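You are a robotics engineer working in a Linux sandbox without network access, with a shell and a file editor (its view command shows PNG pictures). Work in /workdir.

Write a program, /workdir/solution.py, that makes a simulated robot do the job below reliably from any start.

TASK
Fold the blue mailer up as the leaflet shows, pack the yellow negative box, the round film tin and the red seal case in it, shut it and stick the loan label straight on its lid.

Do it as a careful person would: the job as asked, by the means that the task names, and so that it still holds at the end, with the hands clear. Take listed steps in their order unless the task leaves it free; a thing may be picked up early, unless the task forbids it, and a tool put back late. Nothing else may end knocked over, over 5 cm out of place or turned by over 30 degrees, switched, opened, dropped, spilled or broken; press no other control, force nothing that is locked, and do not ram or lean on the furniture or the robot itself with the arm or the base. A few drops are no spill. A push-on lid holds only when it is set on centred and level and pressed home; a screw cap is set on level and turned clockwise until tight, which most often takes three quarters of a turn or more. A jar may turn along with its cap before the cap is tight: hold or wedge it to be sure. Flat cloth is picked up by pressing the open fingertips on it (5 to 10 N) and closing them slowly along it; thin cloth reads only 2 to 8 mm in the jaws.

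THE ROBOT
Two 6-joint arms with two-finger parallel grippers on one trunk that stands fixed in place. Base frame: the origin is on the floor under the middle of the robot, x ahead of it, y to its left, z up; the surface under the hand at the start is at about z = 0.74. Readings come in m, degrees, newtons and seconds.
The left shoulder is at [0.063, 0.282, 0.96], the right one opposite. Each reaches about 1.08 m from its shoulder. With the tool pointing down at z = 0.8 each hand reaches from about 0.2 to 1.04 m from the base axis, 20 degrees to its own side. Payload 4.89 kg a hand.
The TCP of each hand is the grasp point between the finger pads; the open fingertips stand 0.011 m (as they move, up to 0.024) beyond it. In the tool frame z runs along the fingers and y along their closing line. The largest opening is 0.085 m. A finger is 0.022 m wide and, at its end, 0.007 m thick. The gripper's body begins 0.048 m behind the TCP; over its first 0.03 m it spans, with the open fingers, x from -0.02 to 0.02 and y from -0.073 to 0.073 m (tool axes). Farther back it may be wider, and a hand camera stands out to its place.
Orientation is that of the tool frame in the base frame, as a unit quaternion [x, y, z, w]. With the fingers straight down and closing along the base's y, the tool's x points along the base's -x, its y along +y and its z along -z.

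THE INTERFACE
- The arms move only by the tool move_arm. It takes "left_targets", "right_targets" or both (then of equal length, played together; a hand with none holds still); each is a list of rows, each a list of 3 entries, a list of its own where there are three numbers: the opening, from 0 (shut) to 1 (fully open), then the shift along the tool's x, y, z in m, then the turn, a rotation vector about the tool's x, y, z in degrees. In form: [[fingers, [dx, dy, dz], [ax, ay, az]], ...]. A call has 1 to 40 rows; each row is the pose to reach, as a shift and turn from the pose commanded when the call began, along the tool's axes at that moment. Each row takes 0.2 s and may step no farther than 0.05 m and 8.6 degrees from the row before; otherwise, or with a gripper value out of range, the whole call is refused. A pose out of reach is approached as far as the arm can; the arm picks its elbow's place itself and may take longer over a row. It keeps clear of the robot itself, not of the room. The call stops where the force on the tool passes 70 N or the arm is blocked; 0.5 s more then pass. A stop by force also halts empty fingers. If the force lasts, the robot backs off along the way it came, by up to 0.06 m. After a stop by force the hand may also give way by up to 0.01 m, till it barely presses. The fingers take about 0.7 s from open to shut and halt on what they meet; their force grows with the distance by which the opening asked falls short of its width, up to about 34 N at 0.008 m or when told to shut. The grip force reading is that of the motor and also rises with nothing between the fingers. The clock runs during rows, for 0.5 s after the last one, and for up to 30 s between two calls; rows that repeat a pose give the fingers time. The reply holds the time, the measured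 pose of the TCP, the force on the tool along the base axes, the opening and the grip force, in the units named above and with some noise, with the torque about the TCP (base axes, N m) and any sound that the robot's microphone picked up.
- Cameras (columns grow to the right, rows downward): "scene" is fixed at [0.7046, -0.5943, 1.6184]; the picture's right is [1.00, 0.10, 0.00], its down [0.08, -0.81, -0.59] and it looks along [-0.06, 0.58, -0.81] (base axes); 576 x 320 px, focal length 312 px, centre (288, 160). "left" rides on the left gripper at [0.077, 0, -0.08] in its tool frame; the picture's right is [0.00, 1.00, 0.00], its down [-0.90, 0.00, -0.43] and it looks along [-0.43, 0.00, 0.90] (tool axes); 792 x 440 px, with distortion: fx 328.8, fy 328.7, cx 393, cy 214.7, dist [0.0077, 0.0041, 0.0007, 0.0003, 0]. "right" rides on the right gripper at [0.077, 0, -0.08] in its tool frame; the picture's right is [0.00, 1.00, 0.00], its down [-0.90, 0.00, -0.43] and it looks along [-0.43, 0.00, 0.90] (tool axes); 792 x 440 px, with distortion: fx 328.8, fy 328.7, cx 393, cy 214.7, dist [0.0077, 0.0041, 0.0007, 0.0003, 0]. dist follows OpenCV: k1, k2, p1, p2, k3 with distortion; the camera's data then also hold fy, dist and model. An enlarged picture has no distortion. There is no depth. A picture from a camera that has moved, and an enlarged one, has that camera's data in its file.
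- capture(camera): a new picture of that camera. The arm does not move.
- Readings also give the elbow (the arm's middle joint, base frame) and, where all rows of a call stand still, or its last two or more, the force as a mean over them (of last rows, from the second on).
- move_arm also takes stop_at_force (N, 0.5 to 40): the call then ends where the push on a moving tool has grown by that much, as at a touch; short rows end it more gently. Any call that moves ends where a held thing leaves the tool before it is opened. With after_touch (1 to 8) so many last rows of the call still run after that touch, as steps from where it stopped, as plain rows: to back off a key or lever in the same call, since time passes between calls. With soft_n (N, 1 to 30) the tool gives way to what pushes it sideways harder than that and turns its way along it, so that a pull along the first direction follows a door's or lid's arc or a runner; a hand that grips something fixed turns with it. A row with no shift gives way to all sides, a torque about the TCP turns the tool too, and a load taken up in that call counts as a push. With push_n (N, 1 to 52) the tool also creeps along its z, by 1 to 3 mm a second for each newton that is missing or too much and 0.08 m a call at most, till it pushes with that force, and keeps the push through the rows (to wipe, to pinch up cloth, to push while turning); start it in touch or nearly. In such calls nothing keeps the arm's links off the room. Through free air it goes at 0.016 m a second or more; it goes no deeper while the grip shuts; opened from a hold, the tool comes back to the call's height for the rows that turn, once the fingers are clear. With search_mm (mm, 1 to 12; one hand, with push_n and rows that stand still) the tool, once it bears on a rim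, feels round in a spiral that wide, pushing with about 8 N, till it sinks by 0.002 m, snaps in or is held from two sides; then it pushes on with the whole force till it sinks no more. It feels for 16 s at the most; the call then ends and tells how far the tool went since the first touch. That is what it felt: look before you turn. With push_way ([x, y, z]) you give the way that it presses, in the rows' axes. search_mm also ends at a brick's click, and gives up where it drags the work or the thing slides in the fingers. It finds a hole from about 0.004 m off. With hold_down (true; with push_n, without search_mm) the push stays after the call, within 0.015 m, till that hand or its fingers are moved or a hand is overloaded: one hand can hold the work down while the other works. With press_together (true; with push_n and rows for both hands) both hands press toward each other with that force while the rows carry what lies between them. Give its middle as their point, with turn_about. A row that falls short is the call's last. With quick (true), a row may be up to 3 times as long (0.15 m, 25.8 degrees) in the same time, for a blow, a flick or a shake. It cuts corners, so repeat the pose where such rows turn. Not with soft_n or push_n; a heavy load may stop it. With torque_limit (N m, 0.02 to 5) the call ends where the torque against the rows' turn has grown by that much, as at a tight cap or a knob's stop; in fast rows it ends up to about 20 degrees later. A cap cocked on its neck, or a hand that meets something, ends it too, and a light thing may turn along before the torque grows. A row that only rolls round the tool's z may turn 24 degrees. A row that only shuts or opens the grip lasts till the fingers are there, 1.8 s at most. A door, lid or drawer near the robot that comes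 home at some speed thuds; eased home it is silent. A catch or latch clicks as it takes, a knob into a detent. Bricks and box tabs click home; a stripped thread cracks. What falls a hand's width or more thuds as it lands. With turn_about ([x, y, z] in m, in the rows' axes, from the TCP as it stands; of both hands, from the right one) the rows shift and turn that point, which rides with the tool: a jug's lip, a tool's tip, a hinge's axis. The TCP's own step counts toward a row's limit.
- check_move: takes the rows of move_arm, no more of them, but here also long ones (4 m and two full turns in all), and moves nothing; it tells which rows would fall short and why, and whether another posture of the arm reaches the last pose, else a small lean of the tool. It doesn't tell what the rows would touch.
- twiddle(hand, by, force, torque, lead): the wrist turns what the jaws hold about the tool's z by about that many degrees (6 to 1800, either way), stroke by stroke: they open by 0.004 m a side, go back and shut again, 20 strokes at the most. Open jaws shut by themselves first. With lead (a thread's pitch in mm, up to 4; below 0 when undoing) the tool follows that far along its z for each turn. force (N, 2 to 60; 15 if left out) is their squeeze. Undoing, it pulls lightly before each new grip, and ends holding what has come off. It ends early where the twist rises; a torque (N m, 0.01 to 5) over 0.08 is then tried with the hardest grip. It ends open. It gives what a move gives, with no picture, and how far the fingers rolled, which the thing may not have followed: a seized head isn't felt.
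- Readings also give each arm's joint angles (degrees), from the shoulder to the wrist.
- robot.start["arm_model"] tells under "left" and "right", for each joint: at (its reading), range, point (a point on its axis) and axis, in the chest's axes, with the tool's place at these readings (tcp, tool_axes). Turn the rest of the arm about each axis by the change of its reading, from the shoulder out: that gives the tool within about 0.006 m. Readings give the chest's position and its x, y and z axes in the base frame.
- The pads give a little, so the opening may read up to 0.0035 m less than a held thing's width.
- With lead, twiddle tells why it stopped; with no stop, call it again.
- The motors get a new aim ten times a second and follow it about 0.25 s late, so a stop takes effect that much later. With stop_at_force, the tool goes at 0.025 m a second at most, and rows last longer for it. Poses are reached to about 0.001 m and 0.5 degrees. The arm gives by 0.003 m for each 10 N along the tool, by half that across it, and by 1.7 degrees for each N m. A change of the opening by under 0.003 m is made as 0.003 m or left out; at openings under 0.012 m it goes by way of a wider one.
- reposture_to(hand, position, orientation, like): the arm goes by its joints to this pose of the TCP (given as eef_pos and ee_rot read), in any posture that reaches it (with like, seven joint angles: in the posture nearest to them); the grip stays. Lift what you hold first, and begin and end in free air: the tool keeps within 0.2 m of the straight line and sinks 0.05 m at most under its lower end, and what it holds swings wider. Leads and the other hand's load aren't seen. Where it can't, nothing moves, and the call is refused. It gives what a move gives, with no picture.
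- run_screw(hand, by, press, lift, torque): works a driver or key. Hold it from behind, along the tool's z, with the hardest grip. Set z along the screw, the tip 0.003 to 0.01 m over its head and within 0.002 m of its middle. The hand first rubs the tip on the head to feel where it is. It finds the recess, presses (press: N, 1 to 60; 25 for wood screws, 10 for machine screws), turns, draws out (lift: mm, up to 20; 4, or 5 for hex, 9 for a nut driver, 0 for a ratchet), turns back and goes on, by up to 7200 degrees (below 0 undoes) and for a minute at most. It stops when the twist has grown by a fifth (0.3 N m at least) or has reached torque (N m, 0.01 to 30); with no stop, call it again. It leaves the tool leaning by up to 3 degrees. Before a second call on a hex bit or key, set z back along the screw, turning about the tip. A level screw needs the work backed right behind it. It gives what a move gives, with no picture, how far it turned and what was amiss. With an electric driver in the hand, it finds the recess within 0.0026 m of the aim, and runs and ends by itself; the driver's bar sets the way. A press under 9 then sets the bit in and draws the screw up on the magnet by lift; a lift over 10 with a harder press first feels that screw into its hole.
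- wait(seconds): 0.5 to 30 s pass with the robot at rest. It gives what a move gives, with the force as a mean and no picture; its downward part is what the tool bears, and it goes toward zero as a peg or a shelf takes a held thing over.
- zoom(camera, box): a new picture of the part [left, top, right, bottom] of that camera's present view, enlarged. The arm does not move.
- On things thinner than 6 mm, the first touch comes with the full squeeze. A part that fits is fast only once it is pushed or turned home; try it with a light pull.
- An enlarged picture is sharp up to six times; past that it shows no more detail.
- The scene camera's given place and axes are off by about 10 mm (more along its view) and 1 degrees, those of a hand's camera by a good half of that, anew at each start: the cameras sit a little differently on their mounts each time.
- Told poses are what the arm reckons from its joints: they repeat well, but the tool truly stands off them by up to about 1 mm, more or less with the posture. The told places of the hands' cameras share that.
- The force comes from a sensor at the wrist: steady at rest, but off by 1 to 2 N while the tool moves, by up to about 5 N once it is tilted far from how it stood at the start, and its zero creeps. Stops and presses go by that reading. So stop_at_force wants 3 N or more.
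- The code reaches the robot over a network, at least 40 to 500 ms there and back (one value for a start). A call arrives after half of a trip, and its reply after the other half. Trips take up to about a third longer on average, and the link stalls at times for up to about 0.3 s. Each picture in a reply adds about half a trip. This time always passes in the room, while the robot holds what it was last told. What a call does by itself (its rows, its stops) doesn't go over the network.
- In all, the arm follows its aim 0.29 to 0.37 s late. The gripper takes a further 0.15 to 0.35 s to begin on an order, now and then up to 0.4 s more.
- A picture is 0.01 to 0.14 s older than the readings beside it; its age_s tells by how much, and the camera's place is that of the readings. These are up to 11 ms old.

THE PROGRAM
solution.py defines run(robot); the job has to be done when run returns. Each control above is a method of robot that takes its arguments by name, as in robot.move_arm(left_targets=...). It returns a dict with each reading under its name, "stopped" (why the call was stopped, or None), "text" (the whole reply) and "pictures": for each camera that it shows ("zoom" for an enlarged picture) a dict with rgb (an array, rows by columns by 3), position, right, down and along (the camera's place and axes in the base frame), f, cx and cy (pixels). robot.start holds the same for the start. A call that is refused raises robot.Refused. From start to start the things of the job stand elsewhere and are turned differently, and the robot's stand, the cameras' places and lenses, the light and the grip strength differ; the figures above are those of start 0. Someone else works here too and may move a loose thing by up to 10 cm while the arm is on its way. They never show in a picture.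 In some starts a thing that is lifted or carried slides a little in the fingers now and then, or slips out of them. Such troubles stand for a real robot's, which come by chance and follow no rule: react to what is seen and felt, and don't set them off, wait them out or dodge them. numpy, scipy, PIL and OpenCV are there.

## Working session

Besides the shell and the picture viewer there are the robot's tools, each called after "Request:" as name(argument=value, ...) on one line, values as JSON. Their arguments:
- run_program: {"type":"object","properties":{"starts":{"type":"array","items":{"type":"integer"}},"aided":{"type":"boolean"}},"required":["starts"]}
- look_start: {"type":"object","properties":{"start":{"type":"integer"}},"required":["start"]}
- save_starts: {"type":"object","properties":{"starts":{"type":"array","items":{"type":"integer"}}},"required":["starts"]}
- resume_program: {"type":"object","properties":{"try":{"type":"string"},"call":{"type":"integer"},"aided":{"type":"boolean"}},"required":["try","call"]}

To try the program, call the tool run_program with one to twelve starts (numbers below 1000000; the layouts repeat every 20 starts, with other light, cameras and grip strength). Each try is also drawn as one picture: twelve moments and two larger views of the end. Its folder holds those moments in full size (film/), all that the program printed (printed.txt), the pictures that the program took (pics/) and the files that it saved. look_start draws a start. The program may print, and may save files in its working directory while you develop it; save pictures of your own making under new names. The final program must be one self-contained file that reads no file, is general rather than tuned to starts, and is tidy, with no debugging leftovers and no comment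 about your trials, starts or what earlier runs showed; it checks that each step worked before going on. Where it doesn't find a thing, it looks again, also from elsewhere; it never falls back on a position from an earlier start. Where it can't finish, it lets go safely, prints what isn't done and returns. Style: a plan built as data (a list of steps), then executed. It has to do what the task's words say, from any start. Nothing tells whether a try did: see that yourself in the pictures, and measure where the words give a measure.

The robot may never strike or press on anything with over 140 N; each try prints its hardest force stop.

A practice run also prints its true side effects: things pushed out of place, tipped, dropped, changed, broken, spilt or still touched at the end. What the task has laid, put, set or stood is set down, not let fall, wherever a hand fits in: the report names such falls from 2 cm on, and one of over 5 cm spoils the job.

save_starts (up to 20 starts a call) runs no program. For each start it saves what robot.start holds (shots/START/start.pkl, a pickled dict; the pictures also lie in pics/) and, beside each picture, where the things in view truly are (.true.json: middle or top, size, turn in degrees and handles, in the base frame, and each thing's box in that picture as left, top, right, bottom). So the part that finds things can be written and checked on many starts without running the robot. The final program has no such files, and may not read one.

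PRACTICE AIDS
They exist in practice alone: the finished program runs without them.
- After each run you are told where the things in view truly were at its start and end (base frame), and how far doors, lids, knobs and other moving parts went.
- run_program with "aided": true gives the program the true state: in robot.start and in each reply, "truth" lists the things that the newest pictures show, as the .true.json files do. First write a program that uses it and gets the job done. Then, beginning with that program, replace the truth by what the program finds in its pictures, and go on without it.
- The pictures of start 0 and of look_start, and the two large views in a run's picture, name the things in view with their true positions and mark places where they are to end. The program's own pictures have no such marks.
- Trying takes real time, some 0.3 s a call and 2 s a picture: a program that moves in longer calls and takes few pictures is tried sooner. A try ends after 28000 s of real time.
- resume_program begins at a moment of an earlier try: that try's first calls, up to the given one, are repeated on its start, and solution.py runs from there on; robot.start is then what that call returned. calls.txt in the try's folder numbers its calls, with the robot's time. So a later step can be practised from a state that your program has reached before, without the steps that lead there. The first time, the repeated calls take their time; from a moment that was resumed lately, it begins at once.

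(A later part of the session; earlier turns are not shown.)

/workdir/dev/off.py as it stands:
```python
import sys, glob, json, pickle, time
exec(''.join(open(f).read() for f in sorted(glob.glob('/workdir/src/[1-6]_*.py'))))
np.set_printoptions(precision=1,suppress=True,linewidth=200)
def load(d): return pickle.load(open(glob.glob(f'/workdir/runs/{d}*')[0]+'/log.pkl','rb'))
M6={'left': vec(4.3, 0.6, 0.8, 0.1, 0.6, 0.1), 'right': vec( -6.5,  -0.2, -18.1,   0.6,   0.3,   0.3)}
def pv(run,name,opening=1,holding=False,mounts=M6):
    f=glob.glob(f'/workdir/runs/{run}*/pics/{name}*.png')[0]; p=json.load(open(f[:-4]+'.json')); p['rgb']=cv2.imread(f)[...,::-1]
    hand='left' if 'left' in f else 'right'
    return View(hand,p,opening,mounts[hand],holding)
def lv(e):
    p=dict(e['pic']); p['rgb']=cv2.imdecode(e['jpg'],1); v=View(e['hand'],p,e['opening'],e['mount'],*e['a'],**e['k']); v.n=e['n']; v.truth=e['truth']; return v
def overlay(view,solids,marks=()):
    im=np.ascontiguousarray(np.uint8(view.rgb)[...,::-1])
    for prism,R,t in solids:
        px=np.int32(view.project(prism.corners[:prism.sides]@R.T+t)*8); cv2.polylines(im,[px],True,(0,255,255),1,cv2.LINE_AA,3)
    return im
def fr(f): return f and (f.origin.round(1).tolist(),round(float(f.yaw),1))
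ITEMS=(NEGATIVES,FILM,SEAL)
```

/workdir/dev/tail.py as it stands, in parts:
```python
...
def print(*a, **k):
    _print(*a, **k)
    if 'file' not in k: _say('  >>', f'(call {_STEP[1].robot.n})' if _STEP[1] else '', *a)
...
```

```bash
cd /workdir && for d in runs/060_start*; do echo $d $(ls $d/pics | wc -l) $(ls $d/film | wc -l); done; ls runs/060_start66603 runs/060_start66603/film; ls runs/060_start66603/pics | grep png | tr '\n' ' '; echo; head -5 runs/060_start66603/calls.txt; grep -n capture runs/060_start66603/calls.txt | tail -50 | cut -c1-100; ls dev
```

```text
runs/060_start12342 182 12
runs/060_start190913 170 12
runs/060_start2468 174 12
runs/060_start35577 162 12
runs/060_start410284 176 12
runs/060_start52060 176 12
runs/060_start567895 162 12
runs/060_start66603 186 12
runs/060_start73326 198 12
runs/060_start808091 200 12
runs/060_start8147 168 12
runs/060_start94718 178 12
runs/060_start66603:
calls.txt
film
film.png
pics
printed.txt
solution.py

runs/060_start66603/film:
00_0s.png
01_35s.png
02_84s.png
03_117s.png
04_164s.png
05_238s.png
06_332s.png
07_457s.png
08_638s.png
09_752s.png
10_880s.png
11_995s.png
000_left.png 000_right.png 000_scene.png 002_left.png 003_right.png 006_left.png 007_right.png 009_left.png 012_left.png 014_right.png 016_right.png 019_left.png 020_right.png 023_left.png 033_left.png 034_right.png 037_right.png 073_left.png 074_right.png 076_left.png 101_left.png 102_right.png 104_left.png 122_left.png 124_right.png 126_right.png 143_left.png 144_right.png 146_right.png 165_left.png 166_right.png 168_right.png 195_left.png 196_right.png 198_left.png 207_left.png 208_right.png 210_left.png 237_left.png 238_right.png 240_left.png 242_left.png 244_left.png 251_right.png 259_left.png 260_right.png 268_left.png 269_right.png 271_left.png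 273_left.png 275_left.png 284_left.png 285_right.png 288_left.png 290_left.png 292_left.png 300_left.png 301_right.png 303_left.png 311_right.png 318_left.png 319_right.png 327_left.png 328_right.png 330_left.png 332_left.png 334_left.png 341_right.png 349_left.png 350_right.png 352_right.png 364_left.png 365_right.png 367_left.png 378_left.png 379_right.png 381_right.png 393_left.png 394_right.png 396_right.png 408_left.png 409_right.png 411_right.png 413_right.png 415_right.png 426_left.png 428_left.png 430_left.png 432_left.png 445_left.png 446_right.png 460_left.png 461_right.png 
1 2.3 s move_arm
2 2.4 s capture
3 2.6 s capture
4 6.9 s move_arm
5 7.0 s capture
209:209 539.0 s capture
216:216 555.5 s capture
217:217 555.7 s capture
224:224 574.3 s capture
225:225 574.5 s capture
227:227 577.6 s capture
229:229 579.5 s capture
231:231 582.3 s capture
240:240 603.2 s capture
241:241 603.4 s capture
243:243 606.4 s capture
245:245 608.4 s capture
247:247 611.6 s capture
255:255 624.8 s capture
256:256 625.0 s capture
258:258 627.9 s capture
265:265 643.2 s capture
272:272 659.1 s capture
273:273 659.3 s capture
280:280 677.6 s capture
281:281 677.8 s capture
283:283 680.7 s capture
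285:285 682.8 s capture
287:287 685.6 s capture
294:294 701.2 s capture
301:301 717.3 s capture
302:302 717.5 s capture
304:304 722.2 s capture
315:315 752.1 s capture
316:316 752.3 s capture
318:318 757.4 s capture
329:329 788.5 s capture
330:330 788.7 s capture
332:332 791.6 s capture
343:343 824.8 s capture
344:344 825.0 s capture
346:346 827.9 s capture
357:357 857.4 s capture
358:358 857.6 s capture
360:360 860.8 s capture
362:362 862.6 s capture
364:364 864.7 s capture
374:374 883.2 s capture
376:376 888.4 s capture
378:378 892.7 s capture
380:380 895.4 s capture
393:393 922.4 s capture
394:394 922.6 s capture
406:406 994.8 s capture
407:407 995.0 s capture
build.py
core.py
dry.py
dry_old.py
ed.py
far.py
hist.py
label.py
lay.py
lib0.py
lid.py
model.py
mont.py
off.py
pack.py
probe.py
reach.py
rect.py
same.py
show.py
srch.py
swept.py
t_cal.py
t_packed.py
t_plan.py
t_things.py
t_track.py
tail.py
tidy1.py
times.py
walls.py
x_drop.py
x_label.py
```

```bash
cd /workdir && cat > dev/final_check.py <<'EOF'
import sys, glob, os, re, json
import numpy as np, cv2
run = sys.argv[1]
packed, ends = [], []
for d in sorted(glob.glob(f'runs/{run}_start*')):
    names = sorted(os.listdir(d + '/pics'))
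    nums = {int(n[:3]): n for n in names if n.endswith('.png') and not n.startswith('000')}
    pairs = [k for k in sorted(nums) if 'left' in nums[k] and k + 1 in nums and 'right' in nums[k + 1]]
    def crop(k):
        im = cv2.imread(f'{d}/pics/{nums[k]}')
        return im[70:330, 266:526]
    def redness(k):
        c = crop(k + 1).astype(float)[60:200, 60:200]
        return ((c[..., 2] > 1.6 * c[..., 1]) & (c[..., 2] > 1.6 * c[..., 0]) & (c[..., 2] > 50)).sum()
    late = pairs[-9:]
    scores = [redness(k) for k in late]
    k = next((k for k, s in zip(late, scores) if s > .5 * max(scores)), late[0])
    def tag(im, t):
        im = cv2.resize(im, None, fx=1.25, fy=1.25, interpolation=cv2.INTER_CUBIC)
        cv2.putText(im, t, (4, 16), cv2.FONT_HERSHEY_SIMPLEX, .5, (0, 0, 0), 3); cv2.putText(im, t, (4, 16), cv2.FONT_HERSHEY_SIMPLEX, .5, (255, 255, 255), 1)
        return im
    s = d.split('start')[1]
    packed.append(np.hstack([tag(crop(k), f'{s} L{k}'), tag(crop(k + 1), f'{s} R{k+1}')]))
    ends.append(tag(crop(pairs[-1] + 1), s))
def grid(ims, n):
    ims = ims + [0 * ims[0]] * (-len(ims) % n)
    return np.vstack([np.hstack(ims[i:i + n]) for i in range(0, len(ims), n)])
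cv2.imwrite(f'/tmp/packed_{run}_a.png', grid(packed[:6], 2))
cv2.imwrite(f'/tmp/packed_{run}_b.png', grid(packed[6:], 2))
cv2.imwrite(f'/tmp/ends_{run}.png', grid(ends, 4))
EOF
python3 dev/final_check.py 060 && cmp solution.py runs/060_start66603/solution.py && echo same
```

```text
same
```

View /tmp/packed_060_a.png

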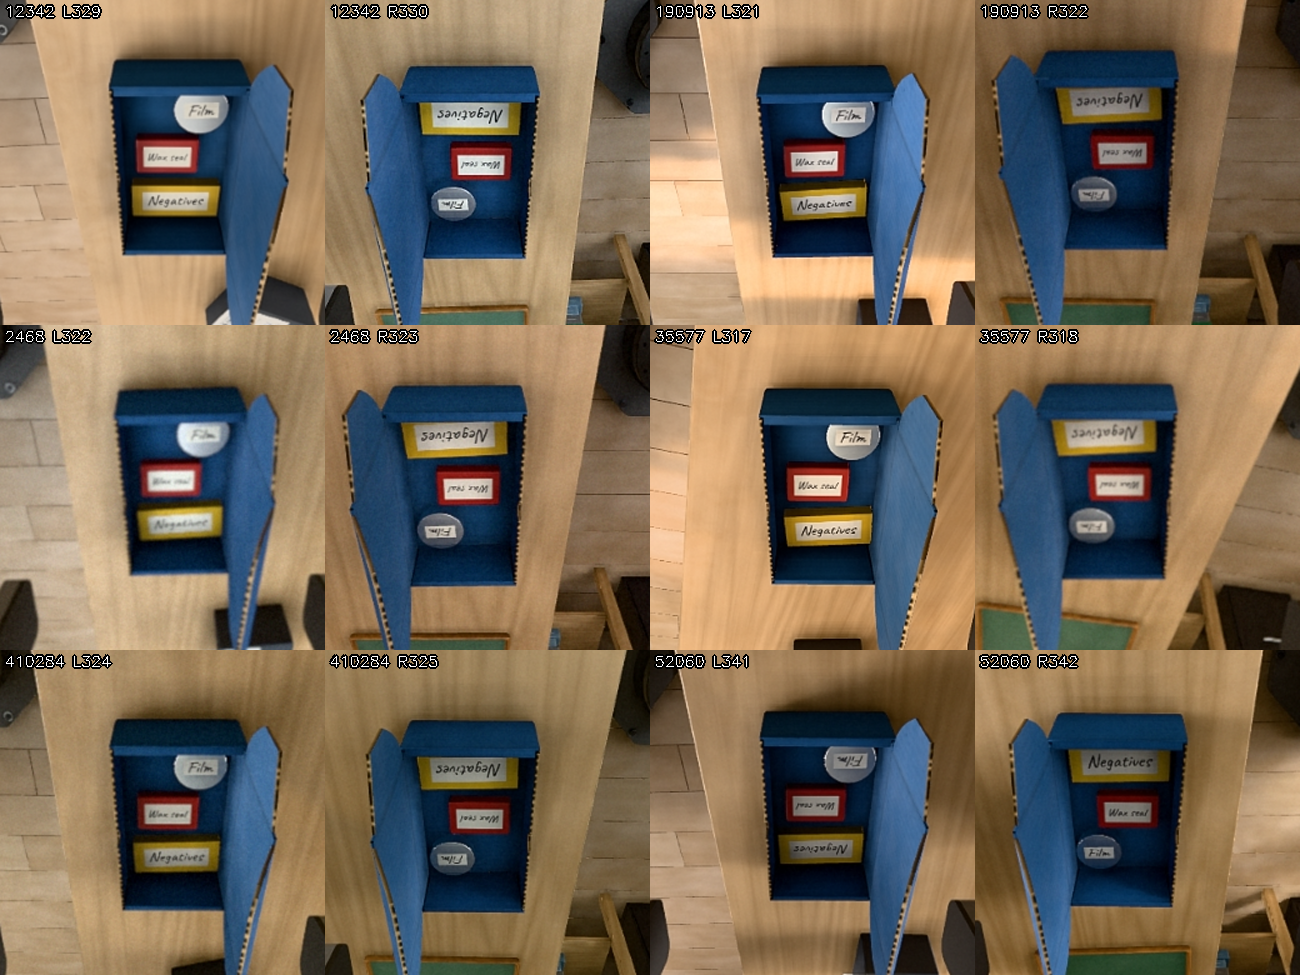

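View /tmp/packed_060_b.png

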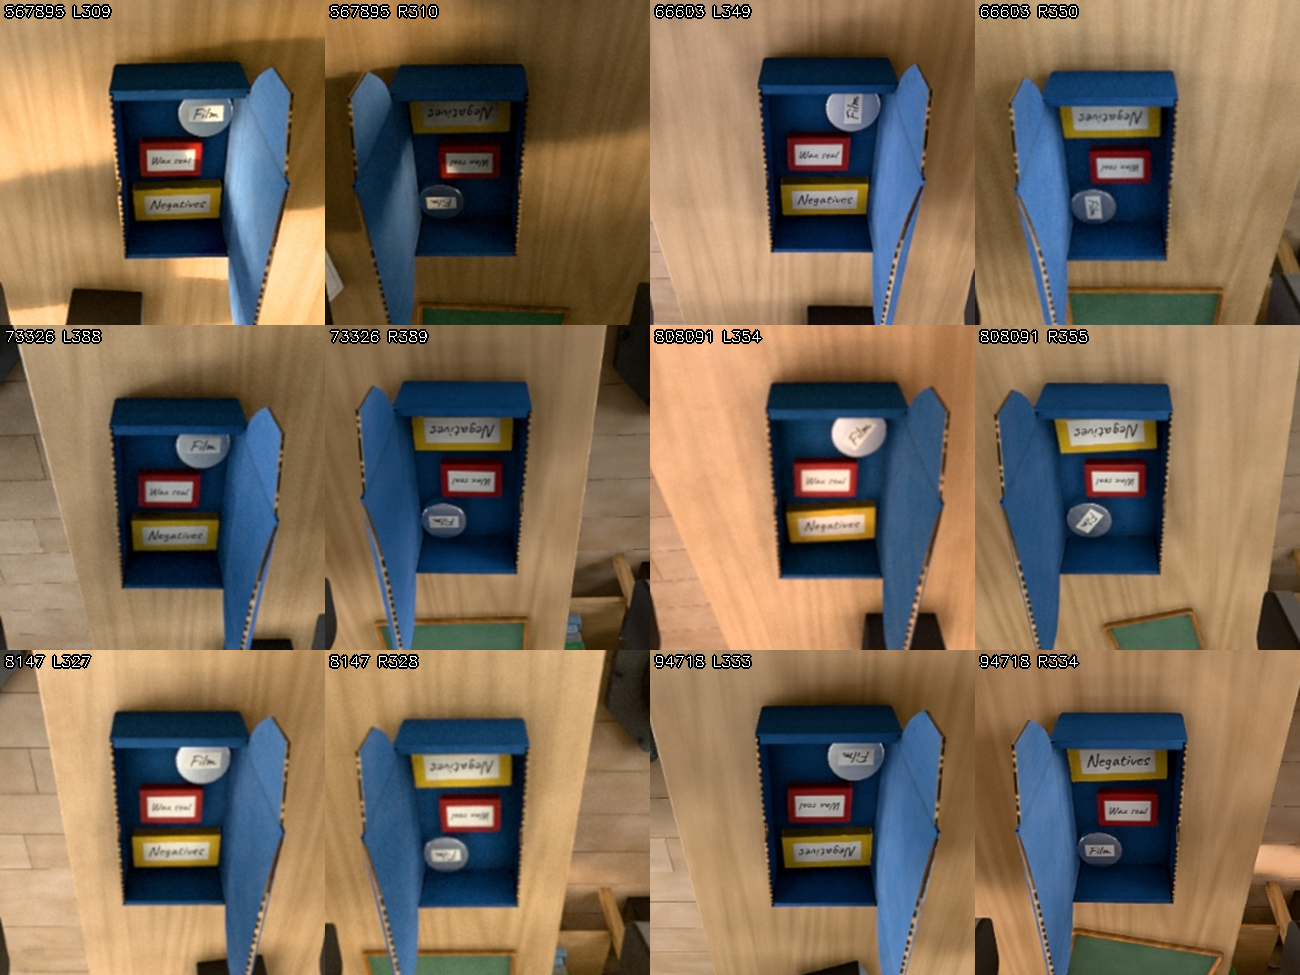

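View /tmp/ends_060.png

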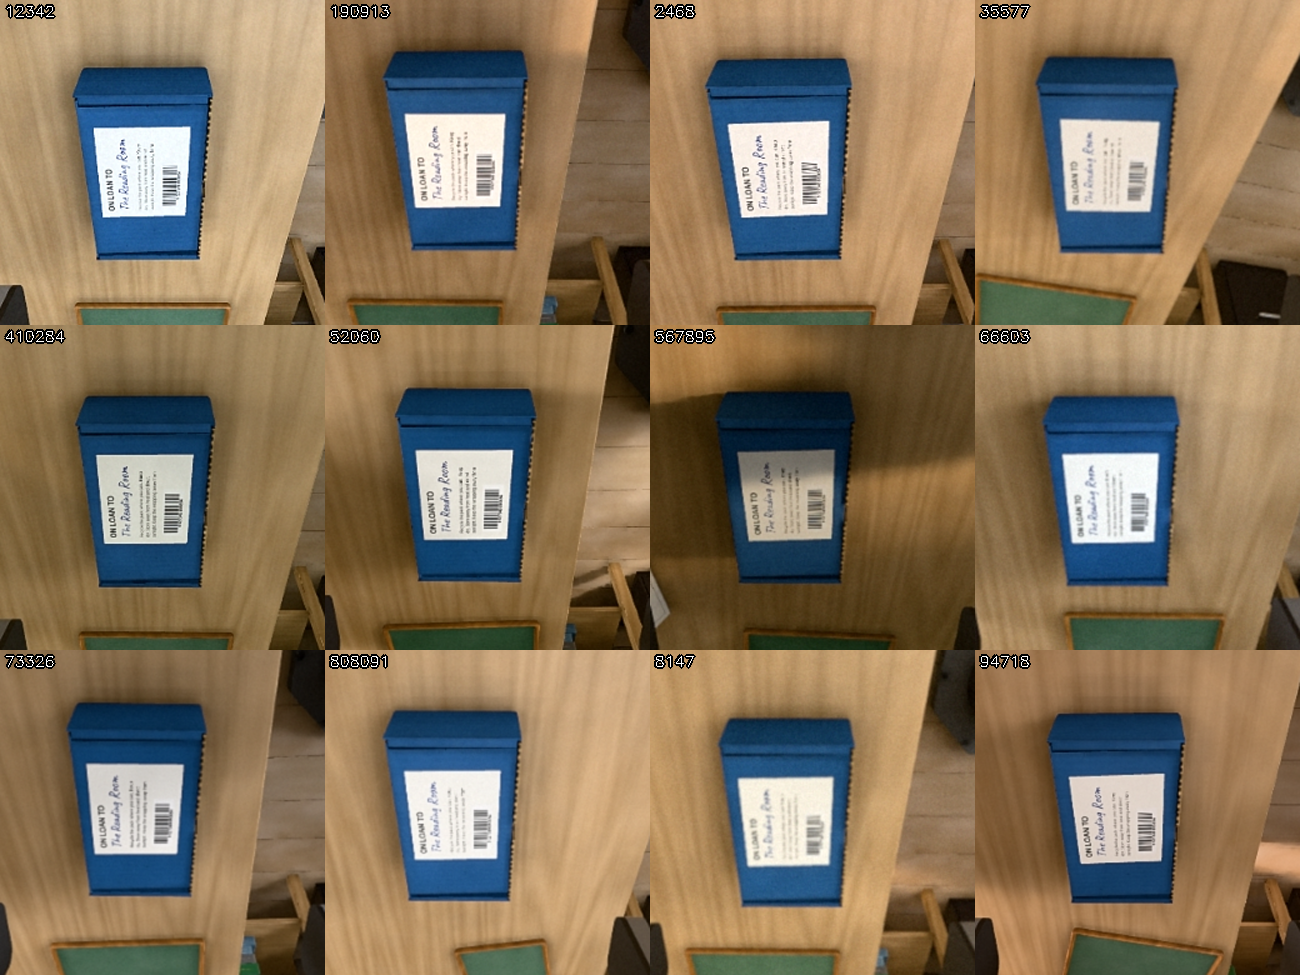

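```bash
cd /workdir && for s in 808091 73326 94718 66603; do echo == $s; ls runs/060_start$s/pics | grep png | awk -F_ '$1>225 && $1<385' | tr '\n' ' '; echo; done; cat dev/mont.py
```

```text
== 808091
250_left.png 251_right.png 253_left.png 255_left.png 257_left.png 264_right.png 272_left.png 273_right.png 280_left.png 281_right.png 284_left.png 286_left.png 288_left.png 291_left.png 292_right.png 294_left.png 296_left.png 298_left.png 301_left.png 302_right.png 304_left.png 307_left.png 309_left.png 316_right.png 323_left.png 324_right.png 332_left.png 333_right.png 335_left.png 337_left.png 339_left.png 346_right.png 354_left.png 355_right.png 357_right.png 369_left.png 370_right.png 372_left.png 384_left.png 
== 73326
246_left.png 247_right.png 250_left.png 264_left.png 265_right.png 267_left.png 293_left.png 294_right.png 296_left.png 298_left.png 300_left.png 307_right.png 315_left.png 316_right.png 323_left.png 324_right.png 326_left.png 328_left.png 331_left.png 336_left.png 337_right.png 339_left.png 341_left.png 343_left.png 350_right.png 358_left.png 359_right.png 366_left.png 367_right.png 369_left.png 371_left.png 374_left.png 381_right.png 
== 94718
235_left.png 236_right.png 238_left.png 240_left.png 242_left.png 249_right.png 257_left.png 258_right.png 266_left.png 267_right.png 269_left.png 271_left.png 273_left.png 280_left.png 281_right.png 284_left.png 286_left.png 288_left.png 295_right.png 303_left.png 304_right.png 311_left.png 312_right.png 314_left.png 316_left.png 319_left.png 326_right.png 333_left.png 334_right.png 337_right.png 348_left.png 349_right.png 351_left.png 363_left.png 364_right.png 366_right.png 378_left.png 379_right.png 381_right.png 
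== 66603
237_left.png 238_right.png 240_left.png 242_left.png 244_left.png 251_right.png 259_left.png 260_right.png 268_left.png 269_right.png 271_left.png 273_left.png 275_left.png 284_left.png 285_right.png 288_left.png 290_left.png 292_left.png 300_left.png 301_right.png 303_left.png 311_right.png 318_left.png 319_right.png 327_left.png 328_right.png 330_left.png 332_left.png 334_left.png 341_right.png 349_left.png 350_right.png 352_right.png 364_left.png 365_right.png 367_left.png 378_left.png 379_right.png 381_right.png 
import sys,cv2,numpy as np,os
def mont(files,out,cols=2,rot=False,scale=1.0,label=True):
    ims=[]
    for f in files:
        im=cv2.imread(f)
        if rot: im=im[::-1,::-1].copy()
        if scale!=1: im=cv2.resize(im,None,fx=scale,fy=scale,interpolation=cv2.INTER_AREA if scale<1 else cv2.INTER_CUBIC)
        if label: cv2.putText(im,os.path.basename(f)[:-4],(4,16),0,0.5,(0,255,255),1)
        ims.append(im)
    H=max(i.shape[0] for i in ims);W=max(i.shape[1] for i in ims)
    ims=[cv2.copyMakeBorder(i,0,H-i.shape[0],0,W-i.shape[1],0) for i in ims]
    while len(ims)%cols: ims.append(np.zeros_like(ims[0]))
    cv2.imwrite(out,np.vstack([np.hstack(ims[r:r+cols]) for r in range(0,len(ims),cols)]))
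if __name__=='__main__':
    a=sys.argv[1:]
    rot='-r' in a; a=[x for x in a if x!='-r']
    mont(a[3:],a[0],int(a[1]),rot,float(a[2]))
```

```bash
cd /workdir && p=runs/060_start808091/pics && python3 dev/mont.py /tmp/m1.png 3 0.62 $p/{284,286,288,294,296,298,304,307,309}_left.png && a=runs/060_start73326/pics b=runs/060_start94718/pics c=runs/060_start66603/pics && python3 dev/mont.py /tmp/m2.png 3 0.62 $a/{328,331,341}_left.png $b/{271,273,286}_left.png $c/{273,275,290}_left.png; sed -n 283,296p runs/060_start73326/calls.txt; sed -n 236,250p runs/060_start94718/calls.txt; sed -n 243,256p runs/060_start66603/calls.txt
```

```text
283 800.5 s capture
284 802.6 s move_arm
285 805.3 s move_arm
286 809.8 s move_arm
287 812.4 s move_arm
288 812.8 s capture
289 813.5 s capture
290 816.9 s move_arm
291 817.3 s capture
292 819.6 s move_arm
293 820.0 s capture
294 823.1 s move_arm
295 823.5 s capture
296 825.6 s move_arm
236 640.0 s move_arm
237 642.2 s move_arm
238 642.5 s capture
239 643.0 s capture
240 646.1 s move_arm
241 646.4 s capture
242 648.4 s move_arm
243 648.8 s capture
244 652.0 s move_arm
245 652.3 s capture
246 654.1 s move_arm
247 657.8 s move_arm
248 659.1 s move_arm
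249 661.3 s move_arm
250 663.6 s move_arm
243 606.4 s capture
244 608.3 s move_arm
245 608.4 s capture
246 611.5 s move_arm
247 611.6 s capture
248 613.7 s move_arm
249 615.3 s move_arm
250 616.8 s move_arm
251 618.0 s move_arm
252 620.6 s move_arm
253 622.7 s move_arm
254 624.7 s move_arm
255 624.8 s capture
256 625.0 s capture
```

View /tmp/m1.png

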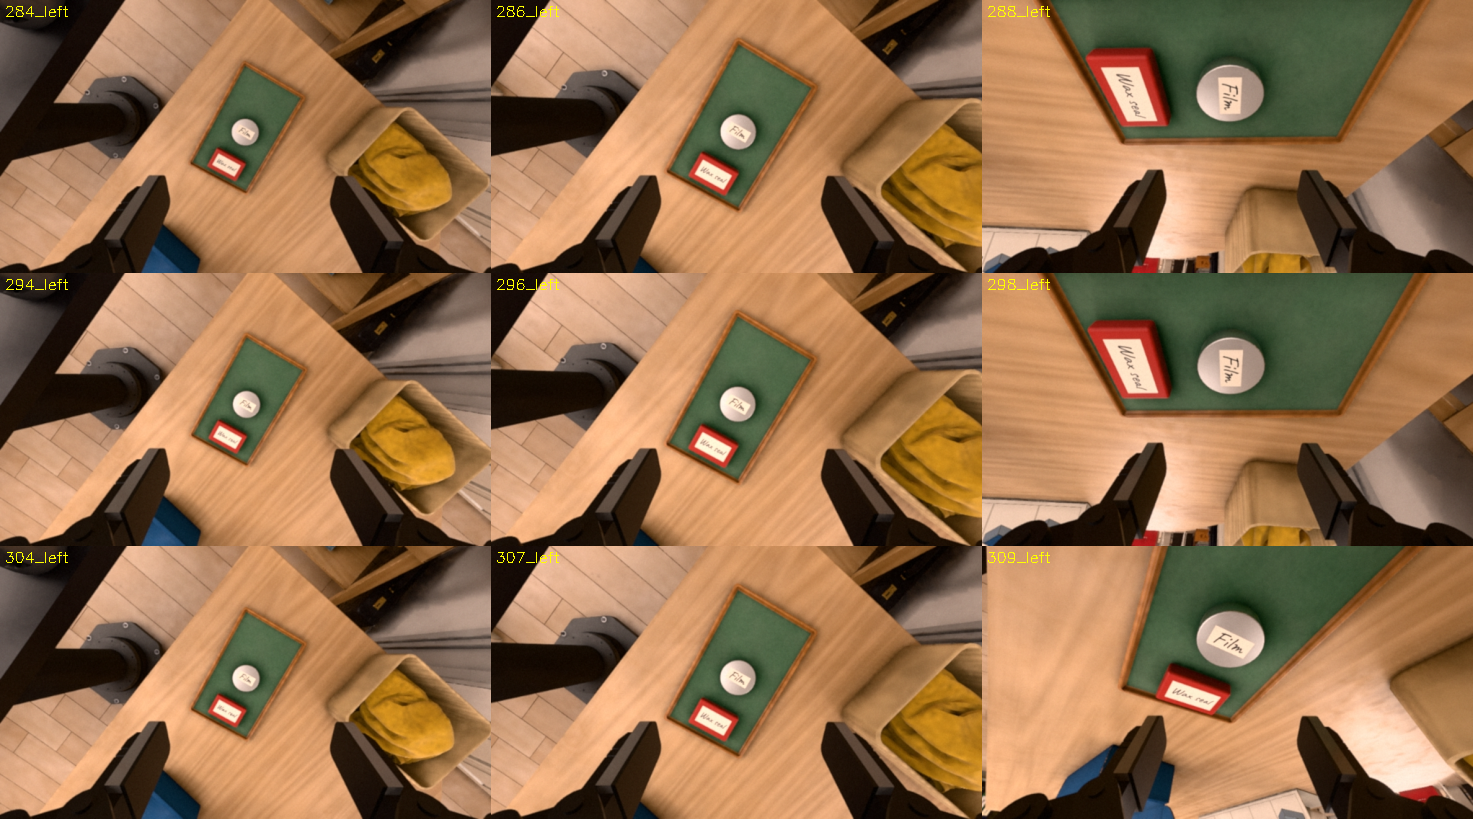

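View /tmp/m2.png

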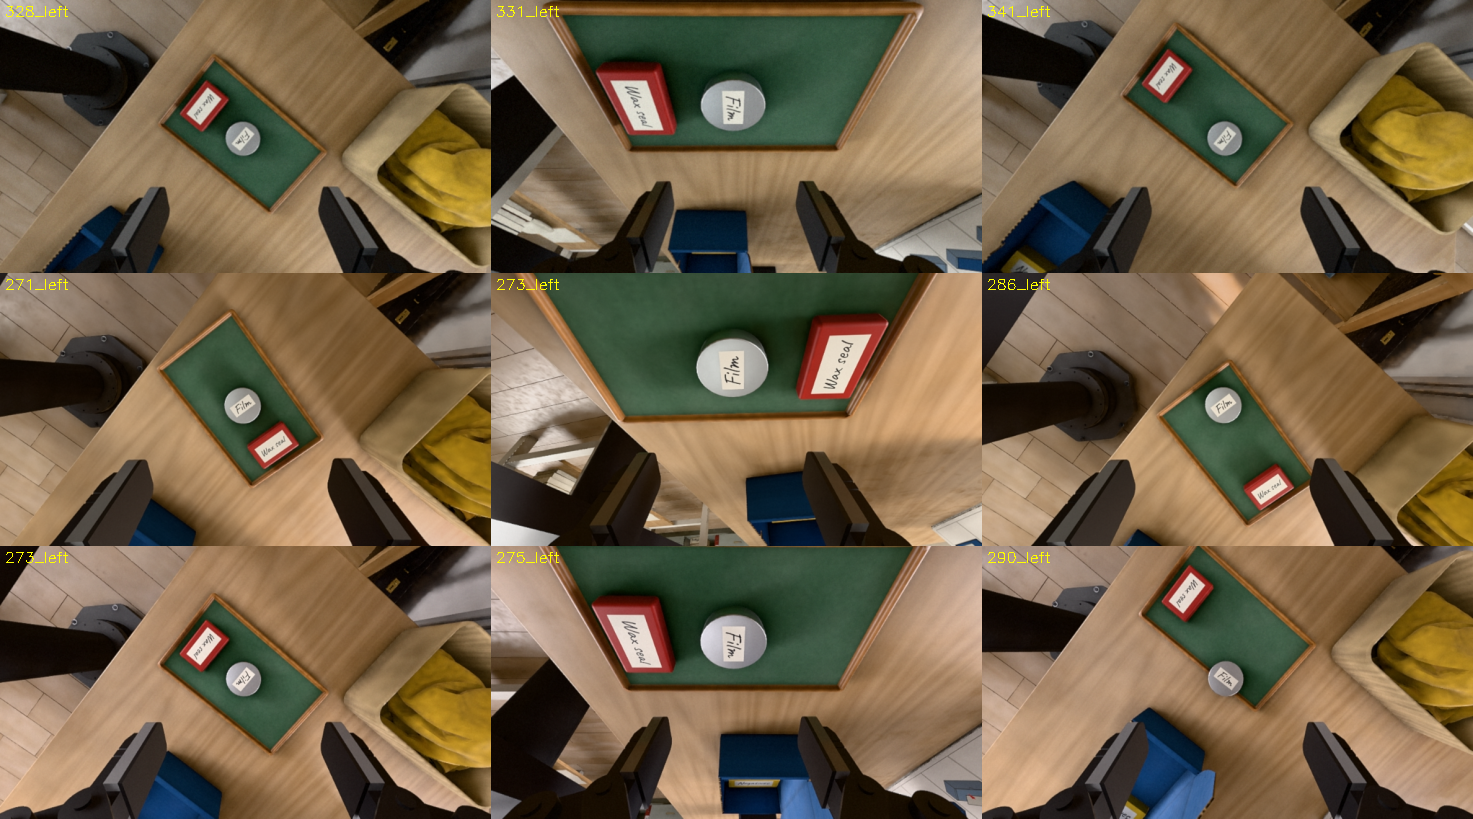

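```bash
cd /workdir && cat dev/t_things.py; cat dev/t_packed.py; cat runs/060_start808091/pics/288_left.json; ls shots | wc -l; ls -d runs/05[789]* runs/060* | wc -l; nproc; cat dev/ed.py
```

```text
exec(open('/workdir/dev/off.py').read())
import os
def samples():
    out=[]
    for d in sorted(glob.glob('/workdir/shots/*')):
        for cam in HANDS:
            p=json.load(open(f'{d}/pics/000_{cam}.json')); p['rgb']=cv2.imread(f'{d}/pics/000_{cam}.png')[...,::-1]
            out.append((os.path.basename(d)+cam[0],p,cam,1,np.zeros(6),False,json.load(open(f'{d}/pics/000_{cam}.true.json'))['things']))
    for f in sorted(glob.glob('/workdir/runs/04[3-9]*/log.pkl')+glob.glob('/workdir/runs/0[5-9]*/log.pkl')):
        last={}
        for e in pickle.load(open(f,'rb')):
            if e['kind']=='view' and e['truth']:
                key=(e['hand'],tuple(np.round(np.array(e['pic']['position'])*30)),tuple(t['centre'][0] for t in e['truth'] if t['name'] in NAMES))
                if key in last: continue
                last[key]=1
                p=dict(e['pic']); p['rgb']=cv2.imdecode(e['jpg'],1); out.append((f.split('/')[-2].replace('start','')+':%d'%e['n'],p,e['hand'],e['opening'],e['mount'],bool(e['k'].get('holding')),e['truth']))
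    return out
NAMES={'yellow negative box':(YELLOW_BOX,52),'red seal case':(RED_CASE,40),'round film tin':(TIN,28),'loan label':(LABEL,70),'pine loan tray':(FELT,130)}
def cases(name):
    for tag,p,cam,op,mount,hold,truth in SAMPLES:
        t=[t for t in truth if t['name']==name]
        if not t or t[0]['tilt']>5: continue
        t=t[0]; top=vec(t['centre'][0]*1000,t['centre'][1]*1000,1000*t['foot_top_z'][1] if 'tray' not in name else 745)
        if name=='loan label' and t['foot_top_z'][1]-t['foot_top_z'][0]>.004: continue
        v=View(cam,p,op,mount,hold); r=NAMES[name][1]*.8
        if sample(v.clear,v.project(top+vec((r,0,0),(-r,0,0),(0,r,0),(0,-r,0)))[None]).min()<.9 or np.linalg.norm(v.position-top)>560: continue
        yield tag,v,top,t
SAMPLES=samples()
exec(open('/workdir/dev/off.py').read())
import os
def pairs():
    out=[]
    for f in sorted(glob.glob('/workdir/runs/04[3-9]*/log.pkl')+glob.glob('/workdir/runs/0[5-9]*/log.pkl')):
        L=pickle.load(open(f,'rb')); V={e['n']:e for e in L if e['kind']=='view'}; k=0
        for e in L:
            if e['kind']=='step': k=e['k']
            if e['kind']=='track' and len(e['ns'])==2 and 7<=k<=12 and e['fit']>.6:
                m=Mailer(*e['got'])
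                if m.rolled('L') and m.rolled('R') and m['lid']<12 and V[e['ns'][0]]['truth']:
                    out.append((f.split('/')[-2].replace('start','')+':%d'%e['ns'][0],m,[V[n] for n in e['ns']]))
    return out
if not os.path.exists('/tmp/pairs.pkl') or 'new' in sys.argv:
    pickle.dump([(a,(m.place,m.bends),v) for a,m,v in pairs()],open('/tmp/pairs.pkl','wb'))
PAIRS=[(a,Mailer(*m),v) for a,m,v in pickle.load(open('/tmp/pairs.pkl','rb'))]
def true(m,es,name):
    for e in es:
        for t in e['truth']:
            if t['name']==name:
                p=m.frame().local(1000*vec(*t['centre']))
                if abs(p[0])<60 and abs(p[1])<105: return np.r_[p,wrap(t['yaw']-m['yaw'],180)]
{"position": [0.4108, 0.4431, 0.9068], "right": [-0.1712, 0.9853, 0.005], "down": [0.6901, 0.1163, 0.7143], "along": [0.7032, 0.1257, -0.6998], "f": 328.8, "cx": 393.0, "cy": 214.7, "fy": 328.7, "dist": [0.0077, 0.0041, 0.0007, 0.0003, 0], "model": "radial", "age_s": 0.025}40
36
2
def sub(f, a, b, n=1):
    s=open(f).read(); assert s.count(a)>=1, (f,a); assert n!=1 or s.count(a)==1,(f,a,s.count(a)); open(f,'w').write(s.replace(a,b))
def between(f, a, b, new):
    s=open(f).read(); i=s.index(a); j=s.index(b,i); open(f,'w').write(s[:i]+new+s[j:])
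G,R,S,J,T,P=[f'/workdir/src/{n}.py' for n in ('1_geometry','2_rig','3_sight','4_job','5_steps','6_plan')]
```

```bash
cd /workdir && cat dev/off.py && cat > dev/t_cast.py <<'EOF'
import glob, json, cv2, numpy as np
rows=[]
for d in sorted(glob.glob('/workdir/runs/05[789]*')+glob.glob('/workdir/runs/060*')):
    out=[d.split('/')[-1]]
    for cam in ('left','right'):
        fs=sorted(glob.glob(f'{d}/pics/*_{cam}.png'))
        im=cv2.imread(fs[-1])[...,::-1].astype(float)
        lab=np.median(im[195:245,380:420].reshape(-1,3),0) if cam=='right' else None
        c=im[150:290,340:450].reshape(-1,3)
        lum=c.sum(1); bl=c[(c[:,2]>1.8*c[:,0])]
        # label: pixels enclosed by blue
        m=(im[...,2]>1.6*im[...,0]).astype(np.uint8); m[:, :300]=0; m[:,500:]=0
        n,l,st,_=cv2.connectedComponentsWithStats(1-m)
        k=[i for i in range(1,n) if 3000<st[i,4]<12000]
        w=np.percentile(im[l==k[0]],65,axis=0) if k else np.zeros(3)+1
        t=np.median(np.vstack([im[60:120,330:460].reshape(-1,3)]),0); b=np.median(bl,0)
        out.append(f'{cam[0]} white {w.round()} b/r {w[2]/w[0]:.2f} g/r {w[1]/w[0]:.2f} | table b/r {t[2]/t[0]:.2f} g/r {t[1]/t[0]:.2f}')
    print(*out)
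EOF
python3 dev/t_cast.py
```

```text
import sys, glob, json, pickle, time
exec(''.join(open(f).read() for f in sorted(glob.glob('/workdir/src/[1-6]_*.py'))))
np.set_printoptions(precision=1,suppress=True,linewidth=200)
def load(d): return pickle.load(open(glob.glob(f'/workdir/runs/{d}*')[0]+'/log.pkl','rb'))
M6={'left': vec(4.3, 0.6, 0.8, 0.1, 0.6, 0.1), 'right': vec( -6.5,  -0.2, -18.1,   0.6,   0.3,   0.3)}
def pv(run,name,opening=1,holding=False,mounts=M6):
    f=glob.glob(f'/workdir/runs/{run}*/pics/{name}*.png')[0]; p=json.load(open(f[:-4]+'.json')); p['rgb']=cv2.imread(f)[...,::-1]
    hand='left' if 'left' in f else 'right'
    return View(hand,p,opening,mounts[hand],holding)
def lv(e):
    p=dict(e['pic']); p['rgb']=cv2.imdecode(e['jpg'],1); v=View(e['hand'],p,e['opening'],e['mount'],*e['a'],**e['k']); v.n=e['n']; v.truth=e['truth']; return v
def overlay(view,solids,marks=()):
    im=np.ascontiguousarray(np.uint8(view.rgb)[...,::-1])
    for prism,R,t in solids:
        px=np.int32(view.project(prism.corners[:prism.sides]@R.T+t)*8); cv2.polylines(im,[px],True,(0,255,255),1,cv2.LINE_AA,3)
    return im
def fr(f): return f and (f.origin.round(1).tolist(),round(float(f.yaw),1))
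ITEMS=(NEGATIVES,FILM,SEAL)
057_start346 l white [238. 229. 213.] b/r 0.89 g/r 0.96 | table b/r 0.54 g/r 0.79 r white [255. 255. 255.] b/r 1.00 g/r 1.00 | table b/r 0.57 g/r 0.81
057_start349 l white [186. 188. 197.] b/r 1.06 g/r 1.01 | table b/r 0.57 g/r 0.80 r white [212. 211. 214.] b/r 1.01 g/r 1.00 | table b/r 0.52 g/r 0.78
057_start350 l white [253. 255. 255.] b/r 1.01 g/r 1.01 | table b/r 0.66 g/r 0.85 r white [241. 238. 237.] b/r 0.98 g/r 0.99 | table b/r 0.62 g/r 0.82
057_start353 l white [223. 217. 215.] b/r 0.96 g/r 0.97 | table b/r 0.59 g/r 0.79 r white [243. 235. 236.] b/r 0.97 g/r 0.97 | table b/r 0.58 g/r 0.78
058_start340 l white [238. 236. 238.] b/r 1.00 g/r 0.99 | table b/r 0.62 g/r 0.81 r white [206. 203. 214.] b/r 1.04 g/r 0.99 | table b/r 0.62 g/r 0.80
058_start343 l white [255. 246. 233.] b/r 0.91 g/r 0.96 | table b/r 0.51 g/r 0.76 r white [241. 236. 230.] b/r 0.95 g/r 0.98 | table b/r 0.58 g/r 0.80
058_start344 l white [238. 223. 213.] b/r 0.89 g/r 0.94 | table b/r 0.53 g/r 0.76 r white [182. 172. 165.] b/r 0.91 g/r 0.95 | table b/r 0.52 g/r 0.76
058_start345 l white [253. 254. 251.] b/r 0.99 g/r 1.00 | table b/r 0.58 g/r 0.81 r white [244. 236. 227.] b/r 0.93 g/r 0.97 | table b/r 0.55 g/r 0.78
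058_start347 l white [255. 255. 255.] b/r 1.00 g/r 1.00 | table b/r 0.58 g/r 0.81 r white [226. 244. 241.] b/r 1.07 g/r 1.08 | table b/r 0.68 g/r 0.91
058_start348 l white [212. 216. 209.] b/r 0.99 g/r 1.02 | table b/r 0.58 g/r 0.83 r white [220. 220. 212.] b/r 0.96 g/r 1.00 | table b/r 0.57 g/r 0.81
058_start352 l white [251. 252. 255.] b/r 1.02 g/r 1.00 | table b/r 0.65 g/r 0.83 r white [220. 228. 234.] b/r 1.06 g/r 1.04 | table b/r 0.66 g/r 0.85
058_start357 l white [254. 252. 245.] b/r 0.96 g/r 0.99 | table b/r 0.61 g/r 0.82 r white [237. 231. 219.] b/r 0.92 g/r 0.97 | table b/r 0.54 g/r 0.79
059_start123412 l white [204. 194. 173.] b/r 0.85 g/r 0.95 | table b/r 0.49 g/r 0.78 r white [222. 208. 186.] b/r 0.84 g/r 0.94 | table b/r 0.44 g/r 0.75
059_start15002 l white [234. 233. 232.] b/r 0.99 g/r 1.00 | table b/r 0.63 g/r 0.83 r white [230. 226. 224.] b/r 0.97 g/r 0.98 | table b/r 0.61 g/r 0.81
059_start271838 l white [255. 255. 255.] b/r 1.00 g/r 1.00 | table b/r 0.54 g/r 0.79 r white [219. 211. 204.] b/r 0.93 g/r 0.96 | table b/r 0.54 g/r 0.78
059_start31410 l white [255. 255. 255.] b/r 1.00 g/r 1.00 | table b/r 0.58 g/r 0.80 r white [231. 228. 216.] b/r 0.94 g/r 0.99 | table b/r 0.57 g/r 0.81
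059_start4054 l white [255. 255. 247.] b/r 0.97 g/r 1.00 | table b/r 0.56 g/r 0.79 r white [255. 255. 250.] b/r 0.98 g/r 1.00 | table b/r 0.58 g/r 0.80
059_start5559 l white [255. 255. 255.] b/r 1.00 g/r 1.00 | table b/r 0.59 g/r 0.80 r white [217. 217. 219.] b/r 1.01 g/r 1.00 | table b/r 0.62 g/r 0.82
059_start620315 l white [231. 227. 227.] b/r 0.98 g/r 0.98 | table b/r 0.61 g/r 0.81 r white [243. 231. 221.] b/r 0.91 g/r 0.95 | table b/r 0.55 g/r 0.78
059_start7421 l white [232. 221. 208.] b/r 0.90 g/r 0.95 | table b/r 0.49 g/r 0.77 r white [252. 255. 255.] b/r 1.01 g/r 1.01 | table b/r 0.57 g/r 0.82
059_start77709 l white [241. 244. 232.] b/r 0.96 g/r 1.01 | table b/r 0.58 g/r 0.83 r white [222. 221. 211.] b/r 0.95 g/r 1.00 | table b/r 0.56 g/r 0.81
059_start88111 l white [237. 226. 211.] b/r 0.89 g/r 0.95 | table b/r 0.50 g/r 0.76 r white [241. 233. 218.] b/r 0.90 g/r 0.97 | table b/r 0.50 g/r 0.77
059_start900005 l white [212. 207. 198.] b/r 0.93 g/r 0.98 | table b/r 0.56 g/r 0.80 r white [201. 202. 196.] b/r 0.98 g/r 1.00 | table b/r 0.55 g/r 0.81
059_start9936 l white [255. 254. 246.] b/r 0.96 g/r 1.00 | table b/r 0.58 g/r 0.81 r white [223. 222. 209.] b/r 0.94 g/r 1.00 | table b/r 0.56 g/r 0.81
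060_start12342 l white [239. 231. 220.] b/r 0.92 g/r 0.97 | table b/r 0.59 g/r 0.81 r white [244. 252. 255.] b/r 1.05 g/r 1.03 | table b/r 0.67 g/r 0.86
060_start190913 l white [255. 255. 245.] b/r 0.96 g/r 1.00 | table b/r 0.59 g/r 0.80 r white [255. 245. 232.] b/r 0.91 g/r 0.96 | table b/r 0.53 g/r 0.77
060_start2468 l white [230. 237. 237.] b/r 1.03 g/r 1.03 | table b/r 0.66 g/r 0.86 r white [251. 242. 233.] b/r 0.93 g/r 0.96 | table b/r 0.58 g/r 0.79
060_start35577 l white [248. 231. 211.] b/r 0.85 g/r 0.93 | table b/r 0.51 g/r 0.76 r white [238. 227. 214.] b/r 0.90 g/r 0.95 | table b/r 0.55 g/r 0.78
060_start410284 l white [252. 250. 235.] b/r 0.93 g/r 0.99 | table b/r 0.56 g/r 0.81 r white [210. 212. 200.] b/r 0.95 g/r 1.01 | table b/r 0.56 g/r 0.82
060_start52060 l white [239. 231. 220.] b/r 0.92 g/r 0.97 | table b/r 0.52 g/r 0.78 r white [230. 227. 216.] b/r 0.94 g/r 0.99 | table b/r 0.53 g/r 0.79
060_start567895 l white [254. 241. 219.] b/r 0.86 g/r 0.95 | table b/r 0.44 g/r 0.76 r white [187. 174. 152.] b/r 0.81 g/r 0.93 | table b/r 0.39 g/r 0.73
060_start66603 l white [240. 233. 234.] b/r 0.97 g/r 0.97 | table b/r 0.56 g/r 0.78 r white [243. 247. 247.] b/r 1.02 g/r 1.02 | table b/r 0.62 g/r 0.84
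060_start73326 l white [240. 242. 240.] b/r 1.00 g/r 1.01 | table b/r 0.61 g/r 0.83 r white [215. 212. 209.] b/r 0.97 g/r 0.99 | table b/r 0.56 g/r 0.80
060_start808091 l white [255. 253. 233.] b/r 0.91 g/r 0.99 | table b/r 0.50 g/r 0.72 r white [245. 243. 238.] b/r 0.97 g/r 0.99 | table b/r 0.61 g/r 0.82
060_start8147 l white [239. 232. 218.] b/r 0.91 g/r 0.97 | table b/r 0.56 g/r 0.80 r white [248. 241. 224.] b/r 0.90 g/r 0.97 | table b/r 0.55 g/r 0.80
060_start94718 l white [255. 252. 243.] b/r 0.95 g/r 0.99 | table b/r 0.55 g/r 0.78 r white [223. 210. 201.] b/r 0.90 g/r 0.94 | table b/r 0.53 g/r 0.76
```

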